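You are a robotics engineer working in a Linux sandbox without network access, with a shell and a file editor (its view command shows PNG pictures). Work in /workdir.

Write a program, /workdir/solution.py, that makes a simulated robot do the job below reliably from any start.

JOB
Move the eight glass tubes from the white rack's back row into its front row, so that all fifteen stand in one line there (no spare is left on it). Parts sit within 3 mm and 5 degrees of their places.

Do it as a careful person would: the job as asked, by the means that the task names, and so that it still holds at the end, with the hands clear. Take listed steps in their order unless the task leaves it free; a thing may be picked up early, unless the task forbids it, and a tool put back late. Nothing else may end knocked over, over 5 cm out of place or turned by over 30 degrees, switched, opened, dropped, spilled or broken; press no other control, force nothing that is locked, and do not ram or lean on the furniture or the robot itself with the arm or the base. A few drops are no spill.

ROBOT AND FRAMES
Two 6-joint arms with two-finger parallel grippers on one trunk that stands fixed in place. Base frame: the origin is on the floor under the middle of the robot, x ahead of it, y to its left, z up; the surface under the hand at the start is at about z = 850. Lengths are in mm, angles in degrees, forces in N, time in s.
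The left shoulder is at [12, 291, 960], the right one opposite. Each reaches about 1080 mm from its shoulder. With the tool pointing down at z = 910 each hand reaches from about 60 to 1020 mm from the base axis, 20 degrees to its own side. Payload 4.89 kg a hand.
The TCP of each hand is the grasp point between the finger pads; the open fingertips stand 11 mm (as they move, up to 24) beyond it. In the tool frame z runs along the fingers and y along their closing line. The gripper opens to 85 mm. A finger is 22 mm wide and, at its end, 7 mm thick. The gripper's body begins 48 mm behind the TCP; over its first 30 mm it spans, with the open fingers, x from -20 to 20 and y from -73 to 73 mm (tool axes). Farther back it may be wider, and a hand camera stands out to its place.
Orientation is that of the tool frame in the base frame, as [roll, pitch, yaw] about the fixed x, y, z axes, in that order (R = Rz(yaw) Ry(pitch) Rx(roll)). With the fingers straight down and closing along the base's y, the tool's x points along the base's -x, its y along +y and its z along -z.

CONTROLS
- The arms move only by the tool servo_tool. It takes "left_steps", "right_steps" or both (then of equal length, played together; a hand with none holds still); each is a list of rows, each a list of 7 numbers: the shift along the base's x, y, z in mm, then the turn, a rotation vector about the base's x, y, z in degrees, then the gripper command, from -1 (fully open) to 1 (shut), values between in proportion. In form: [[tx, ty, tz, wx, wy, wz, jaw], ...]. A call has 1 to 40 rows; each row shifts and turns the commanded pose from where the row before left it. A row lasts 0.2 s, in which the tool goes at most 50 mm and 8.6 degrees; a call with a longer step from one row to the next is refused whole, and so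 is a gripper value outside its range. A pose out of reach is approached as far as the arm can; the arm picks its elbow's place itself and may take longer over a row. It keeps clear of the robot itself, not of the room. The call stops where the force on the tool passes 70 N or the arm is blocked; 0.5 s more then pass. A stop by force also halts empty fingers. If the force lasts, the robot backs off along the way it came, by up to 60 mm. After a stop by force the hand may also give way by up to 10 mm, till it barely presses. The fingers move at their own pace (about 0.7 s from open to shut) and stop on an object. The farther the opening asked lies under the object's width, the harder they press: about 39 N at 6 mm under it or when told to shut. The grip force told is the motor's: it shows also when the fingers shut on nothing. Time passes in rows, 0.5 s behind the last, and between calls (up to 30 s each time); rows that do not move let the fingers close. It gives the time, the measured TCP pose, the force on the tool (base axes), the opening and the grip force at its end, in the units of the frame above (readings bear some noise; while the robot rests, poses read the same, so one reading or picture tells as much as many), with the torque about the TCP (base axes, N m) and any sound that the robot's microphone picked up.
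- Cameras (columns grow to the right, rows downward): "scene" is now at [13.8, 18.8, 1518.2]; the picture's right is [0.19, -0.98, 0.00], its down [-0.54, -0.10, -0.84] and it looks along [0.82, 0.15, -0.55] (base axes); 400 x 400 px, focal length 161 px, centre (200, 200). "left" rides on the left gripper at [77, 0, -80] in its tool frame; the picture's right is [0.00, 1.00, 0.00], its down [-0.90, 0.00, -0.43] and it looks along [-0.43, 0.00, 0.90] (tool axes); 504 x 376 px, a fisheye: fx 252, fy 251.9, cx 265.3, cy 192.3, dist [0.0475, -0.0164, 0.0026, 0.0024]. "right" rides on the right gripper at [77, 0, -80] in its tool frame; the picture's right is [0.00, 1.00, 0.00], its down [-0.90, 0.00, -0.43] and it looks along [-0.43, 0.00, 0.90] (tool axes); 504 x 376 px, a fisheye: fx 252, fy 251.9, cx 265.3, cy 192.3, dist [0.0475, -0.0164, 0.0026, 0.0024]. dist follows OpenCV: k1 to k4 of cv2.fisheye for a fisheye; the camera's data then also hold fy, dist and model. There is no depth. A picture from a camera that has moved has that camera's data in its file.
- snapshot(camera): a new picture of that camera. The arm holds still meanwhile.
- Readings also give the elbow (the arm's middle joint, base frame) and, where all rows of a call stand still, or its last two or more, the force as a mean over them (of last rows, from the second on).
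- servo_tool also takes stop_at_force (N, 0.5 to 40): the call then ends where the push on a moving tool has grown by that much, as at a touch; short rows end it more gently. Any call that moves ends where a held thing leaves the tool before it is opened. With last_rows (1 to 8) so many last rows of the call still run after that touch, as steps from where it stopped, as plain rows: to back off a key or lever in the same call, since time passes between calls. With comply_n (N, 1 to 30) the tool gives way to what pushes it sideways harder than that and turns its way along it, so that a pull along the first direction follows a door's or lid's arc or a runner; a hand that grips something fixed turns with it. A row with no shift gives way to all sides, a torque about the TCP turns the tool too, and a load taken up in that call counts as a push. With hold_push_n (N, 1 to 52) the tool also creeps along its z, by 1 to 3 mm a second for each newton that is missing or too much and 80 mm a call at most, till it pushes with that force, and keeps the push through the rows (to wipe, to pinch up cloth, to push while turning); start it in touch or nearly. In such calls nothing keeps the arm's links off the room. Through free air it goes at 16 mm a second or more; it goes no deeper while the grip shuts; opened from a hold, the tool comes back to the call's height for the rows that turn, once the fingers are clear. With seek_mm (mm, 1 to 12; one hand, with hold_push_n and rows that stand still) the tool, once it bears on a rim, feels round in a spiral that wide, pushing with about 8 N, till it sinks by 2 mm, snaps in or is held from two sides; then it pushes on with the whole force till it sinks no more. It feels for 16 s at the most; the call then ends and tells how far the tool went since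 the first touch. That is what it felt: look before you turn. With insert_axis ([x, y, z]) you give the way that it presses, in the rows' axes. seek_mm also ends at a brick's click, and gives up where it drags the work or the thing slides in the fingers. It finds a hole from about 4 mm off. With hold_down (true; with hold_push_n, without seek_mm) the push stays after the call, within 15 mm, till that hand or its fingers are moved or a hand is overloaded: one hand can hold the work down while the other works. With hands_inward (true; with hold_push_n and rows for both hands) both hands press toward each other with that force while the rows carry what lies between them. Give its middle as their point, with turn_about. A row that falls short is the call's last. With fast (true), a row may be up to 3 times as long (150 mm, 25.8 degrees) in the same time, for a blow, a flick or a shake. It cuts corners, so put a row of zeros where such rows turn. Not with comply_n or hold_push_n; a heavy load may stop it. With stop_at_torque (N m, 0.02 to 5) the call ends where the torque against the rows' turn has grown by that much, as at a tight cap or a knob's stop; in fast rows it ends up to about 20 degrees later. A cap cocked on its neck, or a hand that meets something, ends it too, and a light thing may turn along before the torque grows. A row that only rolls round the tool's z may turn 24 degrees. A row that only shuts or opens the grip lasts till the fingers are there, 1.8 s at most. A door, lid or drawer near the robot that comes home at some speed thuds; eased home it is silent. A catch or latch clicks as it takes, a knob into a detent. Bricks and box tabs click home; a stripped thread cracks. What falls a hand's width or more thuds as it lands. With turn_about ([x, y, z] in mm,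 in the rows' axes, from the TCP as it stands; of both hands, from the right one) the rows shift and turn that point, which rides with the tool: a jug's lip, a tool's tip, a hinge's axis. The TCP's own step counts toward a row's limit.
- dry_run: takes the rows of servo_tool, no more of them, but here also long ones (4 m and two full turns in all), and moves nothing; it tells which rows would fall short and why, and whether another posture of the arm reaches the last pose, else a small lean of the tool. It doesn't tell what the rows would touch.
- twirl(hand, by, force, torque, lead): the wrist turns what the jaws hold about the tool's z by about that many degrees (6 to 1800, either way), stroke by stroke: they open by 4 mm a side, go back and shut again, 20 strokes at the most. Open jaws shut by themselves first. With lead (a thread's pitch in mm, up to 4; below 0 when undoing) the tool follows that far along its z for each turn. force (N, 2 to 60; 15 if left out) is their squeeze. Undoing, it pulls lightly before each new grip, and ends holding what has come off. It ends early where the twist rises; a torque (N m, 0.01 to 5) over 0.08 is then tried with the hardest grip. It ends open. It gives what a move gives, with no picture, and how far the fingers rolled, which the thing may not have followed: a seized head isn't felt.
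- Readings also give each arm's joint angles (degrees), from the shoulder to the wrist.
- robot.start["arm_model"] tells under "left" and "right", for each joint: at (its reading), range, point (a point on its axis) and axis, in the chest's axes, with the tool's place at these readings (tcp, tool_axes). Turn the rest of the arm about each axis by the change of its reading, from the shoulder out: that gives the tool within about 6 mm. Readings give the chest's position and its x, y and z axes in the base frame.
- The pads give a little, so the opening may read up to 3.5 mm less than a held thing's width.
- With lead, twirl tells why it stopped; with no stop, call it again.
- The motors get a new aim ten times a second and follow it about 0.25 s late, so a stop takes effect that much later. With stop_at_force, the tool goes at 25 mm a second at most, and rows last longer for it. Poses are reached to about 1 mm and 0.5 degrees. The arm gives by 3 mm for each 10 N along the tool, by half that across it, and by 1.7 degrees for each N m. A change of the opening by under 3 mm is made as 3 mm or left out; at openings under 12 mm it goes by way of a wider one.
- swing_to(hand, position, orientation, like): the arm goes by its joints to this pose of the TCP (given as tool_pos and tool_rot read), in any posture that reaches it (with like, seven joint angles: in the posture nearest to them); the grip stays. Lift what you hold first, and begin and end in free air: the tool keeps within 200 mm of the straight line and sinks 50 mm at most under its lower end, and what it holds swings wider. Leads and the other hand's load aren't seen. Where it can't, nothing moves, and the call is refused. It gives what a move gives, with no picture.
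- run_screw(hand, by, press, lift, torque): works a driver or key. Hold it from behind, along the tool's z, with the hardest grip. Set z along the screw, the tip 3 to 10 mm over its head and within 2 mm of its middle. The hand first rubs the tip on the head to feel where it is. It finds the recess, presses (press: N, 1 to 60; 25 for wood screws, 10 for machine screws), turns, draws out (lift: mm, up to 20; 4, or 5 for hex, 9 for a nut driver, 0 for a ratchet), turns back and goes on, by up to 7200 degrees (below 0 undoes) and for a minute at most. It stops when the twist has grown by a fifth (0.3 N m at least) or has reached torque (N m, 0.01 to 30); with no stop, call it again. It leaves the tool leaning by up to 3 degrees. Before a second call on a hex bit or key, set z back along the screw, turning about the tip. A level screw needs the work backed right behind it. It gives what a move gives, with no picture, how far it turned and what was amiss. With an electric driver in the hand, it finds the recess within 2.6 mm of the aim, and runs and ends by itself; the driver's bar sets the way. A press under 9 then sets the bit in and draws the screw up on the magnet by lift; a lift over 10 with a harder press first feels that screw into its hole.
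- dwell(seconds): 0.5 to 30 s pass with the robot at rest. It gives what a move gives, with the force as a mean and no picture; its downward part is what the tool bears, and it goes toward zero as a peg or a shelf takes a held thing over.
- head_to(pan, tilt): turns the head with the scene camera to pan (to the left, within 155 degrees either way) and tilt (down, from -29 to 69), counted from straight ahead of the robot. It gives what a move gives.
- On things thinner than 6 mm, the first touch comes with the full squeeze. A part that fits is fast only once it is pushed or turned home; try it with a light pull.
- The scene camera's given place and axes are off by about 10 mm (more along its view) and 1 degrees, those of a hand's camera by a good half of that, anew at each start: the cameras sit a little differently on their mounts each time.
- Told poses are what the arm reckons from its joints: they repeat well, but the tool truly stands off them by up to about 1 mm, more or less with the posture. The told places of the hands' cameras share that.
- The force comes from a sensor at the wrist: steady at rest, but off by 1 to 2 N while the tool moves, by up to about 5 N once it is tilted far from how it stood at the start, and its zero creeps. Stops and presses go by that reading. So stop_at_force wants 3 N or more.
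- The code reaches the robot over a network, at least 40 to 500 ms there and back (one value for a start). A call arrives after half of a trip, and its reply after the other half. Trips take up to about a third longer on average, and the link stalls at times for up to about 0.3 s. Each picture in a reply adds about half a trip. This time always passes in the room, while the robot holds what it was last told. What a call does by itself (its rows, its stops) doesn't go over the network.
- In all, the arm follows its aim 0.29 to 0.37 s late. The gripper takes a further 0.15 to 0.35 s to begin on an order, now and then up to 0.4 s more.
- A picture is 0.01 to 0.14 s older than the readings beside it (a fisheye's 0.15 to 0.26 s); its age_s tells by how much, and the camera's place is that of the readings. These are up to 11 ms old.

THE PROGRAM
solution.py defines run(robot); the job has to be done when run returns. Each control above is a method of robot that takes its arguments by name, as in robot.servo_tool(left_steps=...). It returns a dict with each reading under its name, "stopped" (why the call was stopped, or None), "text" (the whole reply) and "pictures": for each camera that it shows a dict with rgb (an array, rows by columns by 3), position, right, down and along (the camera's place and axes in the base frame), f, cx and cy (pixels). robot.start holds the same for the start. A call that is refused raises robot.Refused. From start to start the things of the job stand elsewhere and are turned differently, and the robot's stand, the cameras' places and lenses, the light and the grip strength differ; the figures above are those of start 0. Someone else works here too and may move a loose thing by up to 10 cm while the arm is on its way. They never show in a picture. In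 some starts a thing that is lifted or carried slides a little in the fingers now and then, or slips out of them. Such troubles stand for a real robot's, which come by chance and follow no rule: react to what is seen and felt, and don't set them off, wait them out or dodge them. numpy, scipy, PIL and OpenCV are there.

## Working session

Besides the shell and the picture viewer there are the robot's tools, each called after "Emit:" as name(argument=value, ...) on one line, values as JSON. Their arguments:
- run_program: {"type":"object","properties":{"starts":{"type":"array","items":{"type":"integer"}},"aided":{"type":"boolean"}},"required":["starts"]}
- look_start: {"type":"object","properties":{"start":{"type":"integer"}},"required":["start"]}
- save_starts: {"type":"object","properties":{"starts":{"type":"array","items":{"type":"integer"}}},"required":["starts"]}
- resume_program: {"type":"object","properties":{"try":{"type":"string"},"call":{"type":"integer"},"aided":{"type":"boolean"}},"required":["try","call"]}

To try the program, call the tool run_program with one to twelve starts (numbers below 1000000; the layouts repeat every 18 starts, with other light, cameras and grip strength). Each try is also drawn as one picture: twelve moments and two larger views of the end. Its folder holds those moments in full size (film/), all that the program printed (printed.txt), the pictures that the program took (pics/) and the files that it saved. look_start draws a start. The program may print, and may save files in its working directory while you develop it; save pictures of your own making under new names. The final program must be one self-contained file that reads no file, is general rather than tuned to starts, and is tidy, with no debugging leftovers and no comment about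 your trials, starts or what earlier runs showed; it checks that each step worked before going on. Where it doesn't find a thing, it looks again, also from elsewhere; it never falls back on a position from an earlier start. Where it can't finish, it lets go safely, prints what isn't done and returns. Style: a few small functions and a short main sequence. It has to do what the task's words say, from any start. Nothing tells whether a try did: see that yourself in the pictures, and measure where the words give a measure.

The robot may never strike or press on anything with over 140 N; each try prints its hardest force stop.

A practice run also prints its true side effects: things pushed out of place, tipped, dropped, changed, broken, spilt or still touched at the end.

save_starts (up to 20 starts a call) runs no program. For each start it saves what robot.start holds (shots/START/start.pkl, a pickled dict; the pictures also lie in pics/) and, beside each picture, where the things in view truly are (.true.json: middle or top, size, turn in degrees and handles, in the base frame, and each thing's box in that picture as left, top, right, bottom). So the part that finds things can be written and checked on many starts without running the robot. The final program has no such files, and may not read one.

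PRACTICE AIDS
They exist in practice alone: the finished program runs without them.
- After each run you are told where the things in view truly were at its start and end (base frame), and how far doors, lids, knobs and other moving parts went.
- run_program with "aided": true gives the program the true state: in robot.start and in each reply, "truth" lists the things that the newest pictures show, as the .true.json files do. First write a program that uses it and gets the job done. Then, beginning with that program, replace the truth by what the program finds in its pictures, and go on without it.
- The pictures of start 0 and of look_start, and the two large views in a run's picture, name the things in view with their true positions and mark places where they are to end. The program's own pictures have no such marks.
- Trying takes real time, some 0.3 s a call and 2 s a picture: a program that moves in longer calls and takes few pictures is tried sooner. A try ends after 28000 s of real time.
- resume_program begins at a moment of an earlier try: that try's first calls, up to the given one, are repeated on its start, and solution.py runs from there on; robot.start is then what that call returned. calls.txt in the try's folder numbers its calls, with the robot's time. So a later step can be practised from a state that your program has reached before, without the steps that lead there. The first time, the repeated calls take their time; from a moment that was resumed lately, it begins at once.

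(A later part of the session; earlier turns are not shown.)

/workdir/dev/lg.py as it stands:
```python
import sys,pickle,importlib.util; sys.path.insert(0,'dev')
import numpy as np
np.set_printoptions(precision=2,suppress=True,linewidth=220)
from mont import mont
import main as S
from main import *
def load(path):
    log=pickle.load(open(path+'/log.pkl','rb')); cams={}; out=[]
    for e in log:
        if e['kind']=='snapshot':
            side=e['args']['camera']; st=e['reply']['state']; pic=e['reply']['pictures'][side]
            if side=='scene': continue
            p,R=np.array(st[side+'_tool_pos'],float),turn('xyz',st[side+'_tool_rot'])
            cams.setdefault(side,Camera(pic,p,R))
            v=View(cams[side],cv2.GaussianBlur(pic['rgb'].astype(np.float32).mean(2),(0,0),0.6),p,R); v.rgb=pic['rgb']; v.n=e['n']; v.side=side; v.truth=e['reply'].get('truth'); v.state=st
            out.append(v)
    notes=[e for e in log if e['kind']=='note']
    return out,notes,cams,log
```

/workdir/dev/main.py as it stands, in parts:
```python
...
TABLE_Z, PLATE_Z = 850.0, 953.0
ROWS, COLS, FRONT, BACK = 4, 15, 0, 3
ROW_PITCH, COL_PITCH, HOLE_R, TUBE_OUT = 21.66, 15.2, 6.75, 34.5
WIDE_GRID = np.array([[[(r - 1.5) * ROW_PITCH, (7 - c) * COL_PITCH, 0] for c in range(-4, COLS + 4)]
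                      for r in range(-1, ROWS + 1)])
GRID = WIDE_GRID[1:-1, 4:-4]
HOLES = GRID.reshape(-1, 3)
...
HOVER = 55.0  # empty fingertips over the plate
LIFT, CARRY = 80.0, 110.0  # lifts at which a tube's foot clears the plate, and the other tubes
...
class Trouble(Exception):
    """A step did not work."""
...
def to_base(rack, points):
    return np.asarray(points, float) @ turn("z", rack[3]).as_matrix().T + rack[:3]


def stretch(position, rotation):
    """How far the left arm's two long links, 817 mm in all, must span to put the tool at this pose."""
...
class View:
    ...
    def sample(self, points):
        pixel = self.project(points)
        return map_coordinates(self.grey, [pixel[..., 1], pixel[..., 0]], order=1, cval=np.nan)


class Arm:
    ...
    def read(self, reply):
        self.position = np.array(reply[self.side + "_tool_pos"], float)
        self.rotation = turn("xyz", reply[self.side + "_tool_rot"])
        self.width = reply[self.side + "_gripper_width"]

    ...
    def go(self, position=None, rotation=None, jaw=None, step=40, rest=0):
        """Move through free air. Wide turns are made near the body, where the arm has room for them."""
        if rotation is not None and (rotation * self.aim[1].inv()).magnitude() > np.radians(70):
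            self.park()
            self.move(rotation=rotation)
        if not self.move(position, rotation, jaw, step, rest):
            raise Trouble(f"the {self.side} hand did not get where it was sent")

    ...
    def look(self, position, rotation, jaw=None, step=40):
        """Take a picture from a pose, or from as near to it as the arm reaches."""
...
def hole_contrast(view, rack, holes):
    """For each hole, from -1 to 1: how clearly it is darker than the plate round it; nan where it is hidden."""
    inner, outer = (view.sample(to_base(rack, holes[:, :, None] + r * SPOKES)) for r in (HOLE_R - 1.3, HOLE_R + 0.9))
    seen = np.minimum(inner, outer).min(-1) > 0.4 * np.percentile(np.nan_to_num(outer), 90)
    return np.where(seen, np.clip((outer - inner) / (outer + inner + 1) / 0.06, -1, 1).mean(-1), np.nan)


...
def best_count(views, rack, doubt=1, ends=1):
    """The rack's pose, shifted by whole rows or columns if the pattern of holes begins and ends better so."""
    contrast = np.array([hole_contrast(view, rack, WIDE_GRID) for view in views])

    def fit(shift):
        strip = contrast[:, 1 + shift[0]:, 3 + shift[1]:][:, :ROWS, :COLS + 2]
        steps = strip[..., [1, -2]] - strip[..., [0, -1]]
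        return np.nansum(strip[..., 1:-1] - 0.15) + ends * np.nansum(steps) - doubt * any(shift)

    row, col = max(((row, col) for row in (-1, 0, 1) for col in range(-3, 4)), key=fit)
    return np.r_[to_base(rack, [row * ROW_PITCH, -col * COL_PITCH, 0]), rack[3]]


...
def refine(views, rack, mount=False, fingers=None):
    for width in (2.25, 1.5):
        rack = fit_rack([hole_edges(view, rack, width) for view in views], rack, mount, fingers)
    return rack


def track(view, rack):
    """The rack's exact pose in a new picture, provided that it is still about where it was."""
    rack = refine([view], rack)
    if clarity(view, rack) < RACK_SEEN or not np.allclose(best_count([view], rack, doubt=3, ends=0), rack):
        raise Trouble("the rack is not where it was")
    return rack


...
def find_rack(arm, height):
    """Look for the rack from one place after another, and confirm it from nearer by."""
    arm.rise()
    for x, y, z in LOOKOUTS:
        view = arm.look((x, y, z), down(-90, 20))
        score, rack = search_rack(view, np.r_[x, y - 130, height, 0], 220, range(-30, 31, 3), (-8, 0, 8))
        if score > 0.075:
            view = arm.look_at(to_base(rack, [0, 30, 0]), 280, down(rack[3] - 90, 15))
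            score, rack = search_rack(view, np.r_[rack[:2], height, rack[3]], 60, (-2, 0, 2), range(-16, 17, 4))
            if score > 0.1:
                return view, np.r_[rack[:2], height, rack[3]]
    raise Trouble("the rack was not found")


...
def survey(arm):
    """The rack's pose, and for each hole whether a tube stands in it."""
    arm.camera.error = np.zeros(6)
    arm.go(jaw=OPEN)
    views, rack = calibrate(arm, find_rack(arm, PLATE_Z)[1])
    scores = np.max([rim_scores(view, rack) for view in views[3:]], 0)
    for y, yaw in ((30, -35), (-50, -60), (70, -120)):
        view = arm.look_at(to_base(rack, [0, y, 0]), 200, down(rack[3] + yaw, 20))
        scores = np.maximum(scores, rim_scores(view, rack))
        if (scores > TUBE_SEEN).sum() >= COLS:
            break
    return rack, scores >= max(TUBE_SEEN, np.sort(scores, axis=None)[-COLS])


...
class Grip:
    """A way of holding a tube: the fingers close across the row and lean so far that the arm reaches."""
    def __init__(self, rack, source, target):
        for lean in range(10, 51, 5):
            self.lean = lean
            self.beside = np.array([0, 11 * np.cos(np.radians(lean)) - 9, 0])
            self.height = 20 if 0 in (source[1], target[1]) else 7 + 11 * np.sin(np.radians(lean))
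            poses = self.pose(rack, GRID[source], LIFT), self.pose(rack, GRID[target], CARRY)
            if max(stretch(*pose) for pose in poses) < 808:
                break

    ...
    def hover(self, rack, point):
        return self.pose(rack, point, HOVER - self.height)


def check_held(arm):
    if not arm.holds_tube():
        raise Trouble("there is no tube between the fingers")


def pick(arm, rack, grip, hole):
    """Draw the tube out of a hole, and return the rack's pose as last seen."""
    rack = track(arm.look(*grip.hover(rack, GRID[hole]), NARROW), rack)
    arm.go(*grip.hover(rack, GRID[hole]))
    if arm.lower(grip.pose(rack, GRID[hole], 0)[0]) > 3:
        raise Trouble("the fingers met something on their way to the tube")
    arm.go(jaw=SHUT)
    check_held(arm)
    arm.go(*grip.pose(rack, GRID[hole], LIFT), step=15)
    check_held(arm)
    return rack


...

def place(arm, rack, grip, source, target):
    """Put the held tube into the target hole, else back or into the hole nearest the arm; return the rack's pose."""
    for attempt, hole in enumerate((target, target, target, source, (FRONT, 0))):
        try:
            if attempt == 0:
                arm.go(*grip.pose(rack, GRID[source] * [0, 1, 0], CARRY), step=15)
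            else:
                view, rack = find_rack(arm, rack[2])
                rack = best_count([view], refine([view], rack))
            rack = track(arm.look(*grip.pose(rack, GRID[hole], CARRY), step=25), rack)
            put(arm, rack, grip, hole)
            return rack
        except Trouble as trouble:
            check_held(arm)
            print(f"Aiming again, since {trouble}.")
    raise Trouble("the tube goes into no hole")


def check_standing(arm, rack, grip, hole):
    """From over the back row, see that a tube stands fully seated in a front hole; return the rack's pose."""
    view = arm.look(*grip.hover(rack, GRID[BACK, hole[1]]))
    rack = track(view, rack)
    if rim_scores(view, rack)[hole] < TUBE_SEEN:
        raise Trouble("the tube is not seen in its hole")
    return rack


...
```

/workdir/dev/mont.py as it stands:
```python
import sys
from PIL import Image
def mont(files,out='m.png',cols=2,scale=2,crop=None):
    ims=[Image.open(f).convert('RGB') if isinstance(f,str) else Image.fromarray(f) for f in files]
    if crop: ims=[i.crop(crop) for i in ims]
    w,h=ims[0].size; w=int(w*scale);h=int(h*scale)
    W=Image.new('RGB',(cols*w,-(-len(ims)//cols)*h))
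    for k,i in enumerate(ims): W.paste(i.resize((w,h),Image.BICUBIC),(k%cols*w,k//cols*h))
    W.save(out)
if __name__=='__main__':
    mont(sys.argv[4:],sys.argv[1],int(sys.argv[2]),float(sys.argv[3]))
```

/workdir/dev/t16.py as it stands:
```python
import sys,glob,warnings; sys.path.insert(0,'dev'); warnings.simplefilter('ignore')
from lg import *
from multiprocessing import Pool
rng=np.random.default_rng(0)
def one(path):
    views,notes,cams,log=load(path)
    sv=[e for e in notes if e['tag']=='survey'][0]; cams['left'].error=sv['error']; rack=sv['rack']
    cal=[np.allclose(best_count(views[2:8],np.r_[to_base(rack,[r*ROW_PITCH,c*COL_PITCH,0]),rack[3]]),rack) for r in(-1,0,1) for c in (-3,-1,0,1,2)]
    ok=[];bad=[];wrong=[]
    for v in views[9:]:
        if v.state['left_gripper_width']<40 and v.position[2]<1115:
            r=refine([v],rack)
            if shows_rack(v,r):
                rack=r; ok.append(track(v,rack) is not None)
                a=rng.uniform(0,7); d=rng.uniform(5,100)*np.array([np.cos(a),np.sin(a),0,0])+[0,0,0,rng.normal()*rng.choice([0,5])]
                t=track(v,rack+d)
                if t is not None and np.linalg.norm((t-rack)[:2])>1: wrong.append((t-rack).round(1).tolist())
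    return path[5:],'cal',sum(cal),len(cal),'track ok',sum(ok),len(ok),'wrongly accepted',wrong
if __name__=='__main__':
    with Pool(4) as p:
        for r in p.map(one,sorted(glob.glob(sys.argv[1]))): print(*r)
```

View /workdir/m.png

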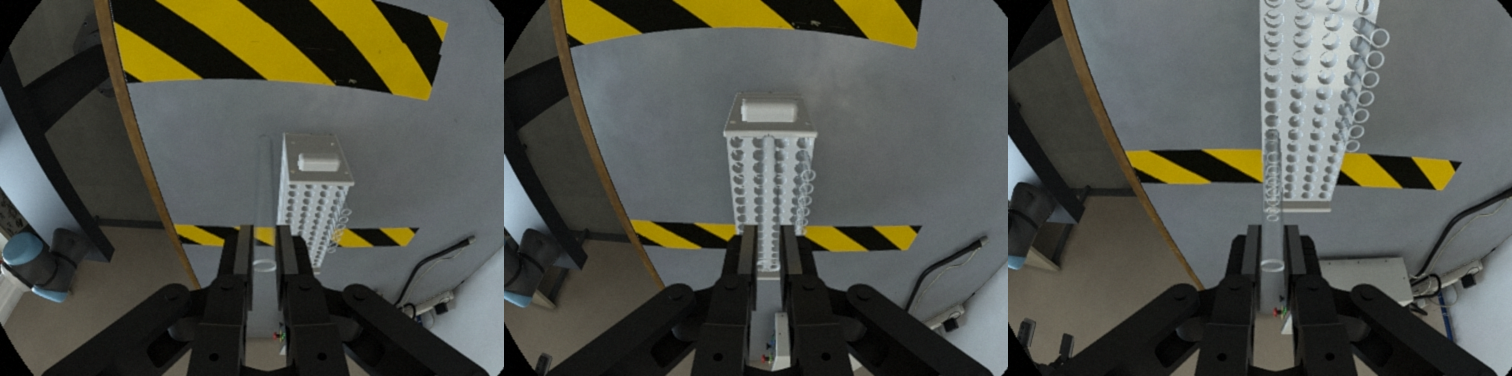

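```bash
cd /workdir && python3 - <<'E'
s=open('dev/main.py').read()
def cut(s,a,b,new):
    i=s.index(a); j=s.index(b,i) if b else len(s); return s[:i]+new+s[j:]
def rep(s,a,b):
    assert a in s,a; return s.replace(a,b)
s=rep(s,"for c in range(-4, COLS + 4)]","for c in range(-6, COLS + 6)]")
s=rep(s,"WIDE_GRID[1:-1, 4:-4]","WIDE_GRID[1:-1, 6:-6]")
s=rep(s,"3 + shift[1]:]","5 + shift[1]:]")
s=rep(s,"for col in range(-3, 4))","for col in range(-5, 6))")
s=rep(s,"return view, np.r_[rack[:2], height, rack[3]]","return np.r_[rack[:2], height, rack[3]]")
s=rep(s,"find_rack(arm, PLATE_Z)[1]","find_rack(arm, PLATE_Z)")
s=rep(s,'''            poses = self.pose(rack, GRID[source], LIFT), self.pose(rack, GRID[target], CARRY)
            if max(stretch(*pose) for pose in poses) < 808:
''','''            if max(stretch(*pose) for pose in self.way(rack, source, target)) < 808:
''')
s=rep(s,'''        return self.pose(rack, point, HOVER - self.height)
''','''        return self.pose(rack, point, HOVER - self.height)

    def way(self, rack, source, target):
        """The poses that take a tube out of its hole, up over the empty middle rows and over another hole."""
        stops = (GRID[source], LIFT), (GRID[source] * [0, 1, 0], CARRY), (GRID[target], CARRY)
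        return [self.pose(rack, *stop) for stop in stops]
''')
s=rep(s,'''    """Draw the tube out of a hole, and return the rack's pose as last seen."""''','''    """Grip the tube in a hole, and return the rack's pose as last seen."""''')
s=rep(s,'''    arm.go(*grip.pose(rack, GRID[hole], LIFT), step=15)
    check_held(arm)
    return rack
''','''    return rack
''')
s=cut(s,'def place(','def check_standing(','''def find_again(arm, rack, grip):
    """With a tube in hand: find the rack anew, and count its columns from two places over it."""
    rack = find_rack(arm, rack[2])
    views = [arm.look(*grip.pose(rack, GRID[FRONT, col], CARRY + 20)) for col in (0, COLS // 2)]
    return best_count(views, refine(views, rack))


def place(arm, rack, grip, source, target):
    """Take the gripped tube to the target hole, else back or to the hole nearest the arm; return the rack's pose."""
    for attempt, hole in enumerate((target, target, target, source, (FRONT, 0))):
        try:
            if attempt == 0:
                for pose in grip.way(rack, source, target)[:-1]:
                    arm.go(*pose, step=15)
            else:
                rack = find_again(arm, rack, grip)
            rack = track(arm.look(*grip.pose(rack, GRID[hole], CARRY), step=25), rack)
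            put(arm, rack, grip, hole)
            return rack
        except Trouble as trouble:
            check_held(arm)
            print(f"Aiming again, since {trouble}.")
    raise Trouble("the tube goes into no hole")


''')
open('dev/main.py','w').write(s)
E
cat > dev/inject.py <<'E'

# ---- fault injection: wrong beliefs about the rack's pose, a tube gripped too high, a target that takes no tube
_N = dict(pick=0, place=0, put=0)
_AIM = {1: (-30, 22, 0, 4), 2: (-8, 7, 0, 0), 3: (-21.66, 0, 0, 0), 4: (-60, 70, 0, 15), 6: (3, -4, 0, 0), 7: (-5, -50, 0, -10), 8: (-30, 0, 0, 0), 9: (-30, 0, 0, 0)}
_PICK = {2: (40, 50, 0, 0), 8: (4, 3, 0, 2)}
_pick0, _place0, _put0, _way0 = pick, place, put, Grip.way
def pick(arm, rack, grip, hole):
    _N['pick'] += 1
    if _N['pick'] in _PICK: rack = rack + _PICK[_N['pick']]; print('inject pick', _PICK[_N['pick']])
    if _N['pick'] == 4:
        grip.height += 8; r = _pick0(arm, rack, grip, hole); grip.height -= 8; print('inject slide'); return r
    return _pick0(arm, rack, grip, hole)
def place(arm, rack, grip, source, target):
    _N['place'] += 1
    grip.way = lambda k, s, t: _way0(grip, rack, s, t)
    d = _AIM.get(_N['place'], (0, 0, 0, 0)); r = _place0(arm, rack + d, grip, source, target)
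    if any(d): print('inject aim', d, 'found off by', r - rack)
    return r
def put(arm, rack, grip, hole):
    if _N['place'] == 5 and hole[0] == FRONT and _N['put'] < 1:
        _N['put'] += 1; print('inject miss'); rack = rack + [10.8, 7.6, 0, 0]
    return _put0(arm, rack, grip, hole)
E
cat dev/main.py dev/debug.py dev/inject.py > solution.py && python3 -c "import solution" && sed -i 's/shows_rack(v,r)/clarity(v,r)>0.3/' dev/t16.py && sed -i "s/sv=\[e for e in notes if e\['tag'\]=='survey'\]\[0\]/sv=[e for e in notes if e['tag']=='survey'][0]/" dev/t16.py && python3 dev/t16.py 'runs/01[12]_*'
```

```text
multiprocessing.pool.RemoteTraceback: 
"""
Traceback (most recent call last):
  File "/workdir/dev/t16.py", line 16, in one
    t=track(v,rack+d)
  File "/workdir/dev/main.py", line 280, in track
    raise Trouble("the rack is not where it was")
main.Trouble: the rack is not where it was
"""

The above exception was the direct cause of the following exception:

Traceback (most recent call last):
  File "/workdir/dev/t16.py", line 21, in <module>
    for r in p.map(one,sorted(glob.glob(sys.argv[1]))): print(*r)
             ~~~~~^^^^^^^^^^^^^^^^^^^^^^^^^^^^^^^^^^^^
main.Trouble: the rack is not where it was
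```

Emit:
run_program(starts=[200,201,38], aided=true)

```text
start 200: the program ran to its end; ended at 1101 s after 675 calls; force stops 0; side effects: none; picture: runs/016_start200/film.png
truly, at the start (base frame, mm): glass test tube middle [847.0, 6.0, 937.0], turned -90.0 degrees; glass test tube middle [847.0, -9.0, 937.0], turned -90.0 degrees; glass test tube middle [847.0, -24.0, 937.0], turned -90.0 degrees; glass test tube middle [847.0, -39.0, 937.0], turned -90.0 degrees; glass test tube middle [782.0, -115.0, 937.0], turned -90.0 degrees; glass test tube middle [782.0, -131.0, 937.0], turned -90.0 degrees; glass test tube middle [782.0, -146.0, 937.0], turned -90.0 degrees; glass test tube middle [782.0, -161.0, 937.0], turned -90.0 degrees; glass test tube middle [782.0, -176.0, 937.0], turned -90.0 degrees; glass test tube middle [782.0, -192.0, 937.0], turned -90.0 degrees; glass test tube middle [782.0, -206.0, 937.0], turned -90.0 degrees; glass test tube middle [846.0, 368.0, 905.0], turned -64.0 degrees; tube stopper middle [812.0, 381.0, 957.0], turned -64.0 degrees; tube stopper middle [801.0, 405.0, 957.0], turned -64.0 degrees; tube stopper middle [789.0, 428.0, 957.0], turned -64.0 degrees; blank tube middle [846.0, 311.0, 905.0], turned -64.0 degrees
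truly, at the end (base frame, mm): glass test tube middle [780.0, -97.0, 937.0], turned -90.0 degrees; glass test tube middle [780.0, -82.0, 937.0], turned -89.0 degrees; glass test tube middle [781.0, -68.0, 937.0], turned -89.0 degrees; glass test tube middle [780.0, -52.0, 937.0], turned -90.0 degrees; glass test tube middle [781.0, -36.0, 937.0], turned -90.0 degrees; glass test tube middle [781.0, -21.0, 937.0], turned -89.0 degrees; glass test tube middle [781.0, -6.0, 937.0], turned -89.0 degrees; glass test tube middle [780.0, 9.0, 937.0], turned -90.0 degrees; glass test tube middle [781.0, -113.0, 937.0], turned -90.0 degrees; glass test tube middle [781.0, -129.0, 937.0], turned -90.0 degrees; glass test tube middle [781.0, -144.0, 937.0], turned -90.0 degrees; glass test tube middle [781.0, -158.0, 937.0], turned -90.0 degrees; glass test tube middle [781.0, -174.0, 937.0], turned -90.0 degrees; glass test tube middle [781.0, -188.0, 937.0], turned -90.0 degrees; glass test tube middle [781.0, -204.0, 937.0], turned -90.0 degrees; glass test tube middle [823.0, 415.0, 905.0], turned -64.0 degrees
Aiming again, since the rack is not where it was.
inject aim (-30, 22, 0, 4) found off by [ 0.65 -0.53  0.    0.04]
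inject pick (40, 50, 0, 0)
Looking again, since the rack is not where it was.
REACH 71
REACH 73
Aiming again, since the rack is not where it was.
inject aim (-8, 7, 0, 0) found off by [ 0.08 15.03  0.   -0.  ]
Looking again, since there is no tube between the fingers.
Aiming again, since the rack is not where it was.
inject aim (-21.66, 0, 0, 0) found off by [0.14 0.14 0.   0.06]
Aiming again, since the rack is not where it was.
inject aim (-60, 70, 0, 15) found off by [ 0.17 15.04  0.    0.04]
Looking again, since there is no tube between the fingers.
REACH 211
inject pick (4, 3, 0, 2)
Looking again, since the rack is not where it was.
inject miss
Aiming again, since the tube does not go in.
Looking again, since there is no tube between the fingers.
REACH 344
Aiming again, since the rack is not where it was.
inject aim (3, -4, 0, 0) found off by [ 0.25 15.38  0.    0.06]
Looking again, since there is no tube between the fingers.
Aiming again, since the rack is not where it was.
inject aim (-5, -50, 0, -10) found off by [-0.19 15.27  0.    0.28]
Looking again, since there is no tube between the fingers.
Aiming again, since the rack is not where it was.
inject aim (-30, 0, 0, 0) found off by [-0.28 15.3   0.    0.01]
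Looking again, since there is no tube between the fingers.
Aiming again, since the rack is not where it was.
inject aim (-30, 0, 0, 0) found off by [ 0.24 -0.08  0.    0.09]
Done: all fifteen tubes stand in the front row.
pushes [8, 1, 1, 1, 25, 2, 1, 3, 3, 1, 1, 1, 1, 1] leans [25, 25, 30, 25, 25, 25, 25, 25, 25, 30, 30, 35, 35, 40] troubles 17

start 201: the program ran to its end; ended at 934 s after 616 calls; force stops 0; side effects: none; picture: runs/016_start201/film.png
truly, at the start (base frame, mm): glass test tube middle [747.0, 106.0, 937.0], turned -90.0 degrees; glass test tube middle [747.0, 91.0, 937.0], turned -90.0 degrees; glass test tube middle [747.0, 76.0, 937.0], turned -90.0 degrees; glass test tube middle [747.0, 61.0, 937.0], turned -90.0 degrees; glass test tube middle [747.0, 46.0, 937.0], turned -90.0 degrees; glass test tube middle [747.0, 30.0, 937.0], turned -90.0 degrees; glass test tube middle [682.0, -15.0, 937.0], turned -90.0 degrees; glass test tube middle [682.0, -31.0, 937.0], turned -90.0 degrees; glass test tube middle [682.0, -46.0, 937.0], turned -90.0 degrees; glass test tube middle [682.0, -61.0, 937.0], turned -90.0 degrees; glass test tube middle [682.0, -76.0, 937.0], turned -90.0 degrees; glass test tube middle [682.0, -92.0, 937.0], turned -90.0 degrees; glass test tube middle [682.0, -106.0, 937.0], turned -90.0 degrees; glass test tube middle [783.0, 528.0, 905.0], turned -92.0 degrees; glass test tube middle [781.0, 476.0, 905.0], turned -92.0 degrees; white test tube rack middle [714.0, 9.0, 908.0], turned -90.0 degrees
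truly, at the end (base frame, mm): glass test tube middle [682.0, 0.0, 937.0], turned -89.0 degrees; glass test tube middle [682.0, 14.0, 937.0], turned -89.0 degrees; glass test tube middle [681.0, 31.0, 937.0], turned -91.0 degrees; glass test tube middle [680.0, 45.0, 937.0], turned -88.0 degrees; glass test tube middle [680.0, 60.0, 937.0], turned -90.0 degrees; glass test tube middle [681.0, 76.0, 937.0], turned -90.0 degrees; glass test tube middle [680.0, 91.0, 937.0], turned -90.0 degrees; glass test tube middle [681.0, 107.0, 937.0], turned -89.0 degrees; glass test tube middle [682.0, -15.0, 937.0], turned -90.0 degrees; glass test tube middle [682.0, -30.0, 937.0], turned -90.0 degrees; glass test tube middle [682.0, -45.0, 937.0], turned -90.0 degrees; glass test tube middle [682.0, -61.0, 937.0], turned -90.0 degrees; glass test tube middle [682.0, -76.0, 937.0], turned -90.0 degrees; glass test tube middle [682.0, -91.0, 937.0], turned -90.0 degrees; glass test tube middle [682.0, -106.0, 937.0], turned -90.0 degrees; glass test tube middle [783.0, 528.0, 905.0], turned -92.0 degrees
Aiming again, since the rack is not where it was.
inject aim (-30, 22, 0, 4) found off by [ 0.25 15.35  0.    0.18]
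inject pick (40, 50, 0, 0)
Looking again, since the rack is not where it was.
Aiming again, since the rack is not where it was.
inject aim (-8, 7, 0, 0) found off by [-0.06 15.29  0.   -0.  ]
Looking again, since there is no tube between the fingers.
Aiming again, since the rack is not where it was.
inject aim (-21.66, 0, 0, 0) found off by [-0.25  0.25  0.   -0.07]
Aiming again, since the rack is not where it was.
inject aim (-60, 70, 0, 15) found off by [ 0.01 -0.28  0.    0.01]
inject miss
Aiming again, since the tube does not go in.
inject pick (4, 3, 0, 2)
Looking again, since there is no tube between the fingers.
Aiming again, since the rack is not where it was.
inject aim (3, -4, 0, 0) found off by [-0.24 15.3   0.    0.09]
Looking again, since there is no tube between the fingers.
Aiming again, since the rack is not where it was.
inject aim (-5, -50, 0, -10) found off by [-0.36 15.59  0.   -0.04]
Looking again, since there is no tube between the fingers.
Aiming again, since the rack is not where it was.
inject aim (-30, 0, 0, 0) found off by [-0.17  0.13  0.    0.06]
Aiming again, since the rack is not where it was.
inject aim (-30, 0, 0, 0) found off by [-0.31 15.45  0.    0.05]
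Looking again, since there is no tube between the fingers.
Done: all fifteen tubes stand in the front row.
pushes [1, 1, 2, 1, 25, 3, 2, 1, 1, 2, 1, 1, 1, 1] leans [10, 10, 10, 10, 10, 10, 10, 10, 10, 10, 10, 10, 10, 10] troubles 15

start 38: the program ran to its end; ended at 643 s after 378 calls; force stops 0; side effects: none; picture: runs/016_start38/film.png
truly, at the start (base frame, mm): glass test tube middle [847.0, 6.0, 937.0], turned -90.0 degrees; glass test tube middle [847.0, -9.0, 937.0], turned -90.0 degrees; glass test tube middle [847.0, -24.0, 937.0], turned -90.0 degrees; glass test tube middle [847.0, -39.0, 937.0], turned -90.0 degrees; glass test tube middle [847.0, -54.0, 937.0], turned -90.0 degrees; glass test tube middle [847.0, -70.0, 937.0], turned -90.0 degrees; glass test tube middle [847.0, -85.0, 937.0], turned -90.0 degrees; glass test tube middle [847.0, -100.0, 937.0], turned -90.0 degrees; glass test tube middle [782.0, -115.0, 937.0], turned -90.0 degrees; glass test tube middle [782.0, -131.0, 937.0], turned -90.0 degrees; glass test tube middle [782.0, -146.0, 937.0], turned -90.0 degrees; glass test tube middle [782.0, -161.0, 937.0], turned -90.0 degrees; glass test tube middle [782.0, -176.0, 937.0], turned -90.0 degrees; glass test tube middle [782.0, -192.0, 937.0], turned -90.0 degrees; glass test tube middle [782.0, -206.0, 937.0], turned -90.0 degrees; glass test tube middle [823.0, 415.0, 905.0], turned -64.0 degrees
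truly, at the end (base frame, mm): glass test tube middle [782.0, -97.0, 937.0], turned -90.0 degrees; glass test tube middle [781.0, -82.0, 937.0], turned -89.0 degrees; glass test tube middle [782.0, -67.0, 937.0], turned -90.0 degrees; glass test tube middle [782.0, -52.0, 937.0], turned -90.0 degrees; glass test tube middle [782.0, -37.0, 937.0], turned -90.0 degrees; glass test tube middle [782.0, -21.0, 937.0], turned -90.0 degrees; glass test tube middle [781.0, -6.0, 937.0], turned -91.0 degrees; glass test tube middle [781.0, 9.0, 937.0], turned -90.0 degrees; glass test tube middle [782.0, -112.0, 937.0], turned -90.0 degrees; glass test tube middle [782.0, -128.0, 937.0], turned -90.0 degrees; glass test tube middle [782.0, -143.0, 937.0], turned -90.0 degrees; glass test tube middle [782.0, -158.0, 937.0], turned -90.0 degrees; glass test tube middle [782.0, -173.0, 937.0], turned -90.0 degrees; glass test tube middle [782.0, -188.0, 937.0], turned -90.0 degrees; glass test tube middle [782.0, -204.0, 937.0], turned -90.0 degrees; glass test tube middle [823.0, 415.0, 905.0], turned -64.0 degrees
Aiming again, since the rack is not where it was.
inject aim (-30, 22, 0, 4) found off by [ 0.34 -0.03  0.    0.08]
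inject pick (40, 50, 0, 0)
Looking again, since the rack is not where it was.
REACH 57
REACH 59
Aiming again, since the rack is not where it was.
inject aim (-8, 7, 0, 0) found off by [-0.3  -0.19  0.    0.  ]
inject slide
Aiming again, since the rack is not where it was.
inject aim (-21.66, 0, 0, 0) found off by [-0.51  0.1   0.   -0.02]
Aiming again, since the rack is not where it was.
inject aim (-60, 70, 0, 15) found off by [-0.63 -0.23  0.   -0.06]
inject miss
Aiming again, since the tube does not go in.
Aiming again, since the rack is not where it was.
inject aim (3, -4, 0, 0) found off by [-0.31 -0.01  0.   -0.01]
inject pick (4, 3, 0, 2)
Looking again, since the rack is not where it was.
Aiming again, since the rack is not where it was.
inject aim (-5, -50, 0, -10) found off by [-0.26  0.43  0.   -0.05]
Aiming again, since the rack is not where it was.
inject aim (-30, 0, 0, 0) found off by [-0.07  0.22  0.    0.16]
Done: all fifteen tubes stand in the front row.
pushes [1, 1, 5, 1, 28, 1, 1, 1] leans [25, 25, 25, 30, 30, 35, 35, 40] troubles 10
```

```bash
cd /workdir && cat > dev/t20.py <<'E'
import sys,glob,warnings; sys.path.insert(0,'dev'); warnings.simplefilter('ignore')
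from lg import *
np.set_printoptions(precision=1)
ims=[]
for s in (201,200):
    views,notes,cams,log=load(f'runs/016_start{s}')
    sv=[e for e in notes if e['tag']=='survey'][0]; cams['left'].error=sv['error']; rack=sv['rack']
    ts=[e['n0'] for e in notes if e['tag']=='trouble'][:3:2]
    for t in ts:
        vs=[v for v in views if v.n>t][2:4]
        r=refine(vs,rack); print(s,t,r-rack)
        for v in vs:
            print((v.position-rack[:3]),np.nanmean(hole_contrast(v,r,WIDE_GRID)[1:5],0)[3:-3])
        if t==ts[0]:
            x,y=np.meshgrid(np.arange(60,-60,-0.5),np.arange(170,-170,-0.5),indexing='ij'); P=np.stack([x,y,0*x],-1)
            ims.append(np.hstack([np.nan_to_num(v.sample(to_base(r,P))) for v in vs]))
cv2.imwrite('m.png',np.vstack(ims).clip(0,255).astype(np.uint8))
E
python3 dev/t20.py
```

```text
201 38 [0.8 1.5 0.  0.1]
[-34.1 128.1 173.8] [ 0.2 -0.   0.3  0.6  0.6  0.6  0.5  0.5  0.4  0.4  0.4  0.3  0.2 -0.2 -0.2 -0.1  0.  -0.1 -0.1 -0.5 -0.3]
[-34.2  21.3 173.5] [ nan -0.1  0.1  0.3  0.4  0.5  0.6  0.6  0.5  0.5  0.6  0.6  0.4  0.3  0.3  0.4  0.2  0.2  0.1 -0.3 -0.2]
201 94 [0.9 1.5 0.  0.1]
[-33.9 127.8 162.5] [ 0.3 -0.   0.4  0.6  0.6  0.5  0.5  0.5  0.5  0.4  0.4  0.3  0.1 -0.3 -0.2 -0.3 -0.3 -0.3 -0.3 -0.4 -0.4]
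[-33.7  21.8 161.7] [ nan -0.1  0.1  0.4  0.4  0.5  0.6  0.6  0.6  0.6  0.6  0.6  0.4  0.3  0.4  0.3  0.2  0.2 -0.1 -0.6 -0.4]
200 36 [-0.8  0.2  0.   0.1]
[-33.9 191.2 171.6] [ 0.1 -0.1  0.4  0.2  0.5  0.5  0.5  0.5  0.5  0.5  0.4  0.4  0.4  0.4  0.3  0.3  0.1  0.1 -0.1 -0.1 -0.3]
[-33.3  84.5 172.2] [ 0.1 -0.1  0.2  0.6  0.6  0.6  0.6  0.6  0.7  0.6  0.5  0.5  0.4  0.4  0.5  0.4  0.4  0.5  0.  -0.4  0. ]
200 104 [-0.8  0.9  0.  -0.1]
[-34.2 179.3 163.4] [ 0.1 -0.1  0.5  0.2  0.4  0.5  0.5  0.5  0.5  0.5  0.6  0.5  0.3  0.3  0.2  0.2  0.   0.  -0.3  0.2 -0.3]
[-33.1  73.  163.6] [ nan -0.   0.2  0.7  0.5  0.6  0.6  0.7  0.7  0.6  0.5  0.5  0.3  0.4  0.4  0.5  0.4  0.4  0.1 -0.4  0. ]
```

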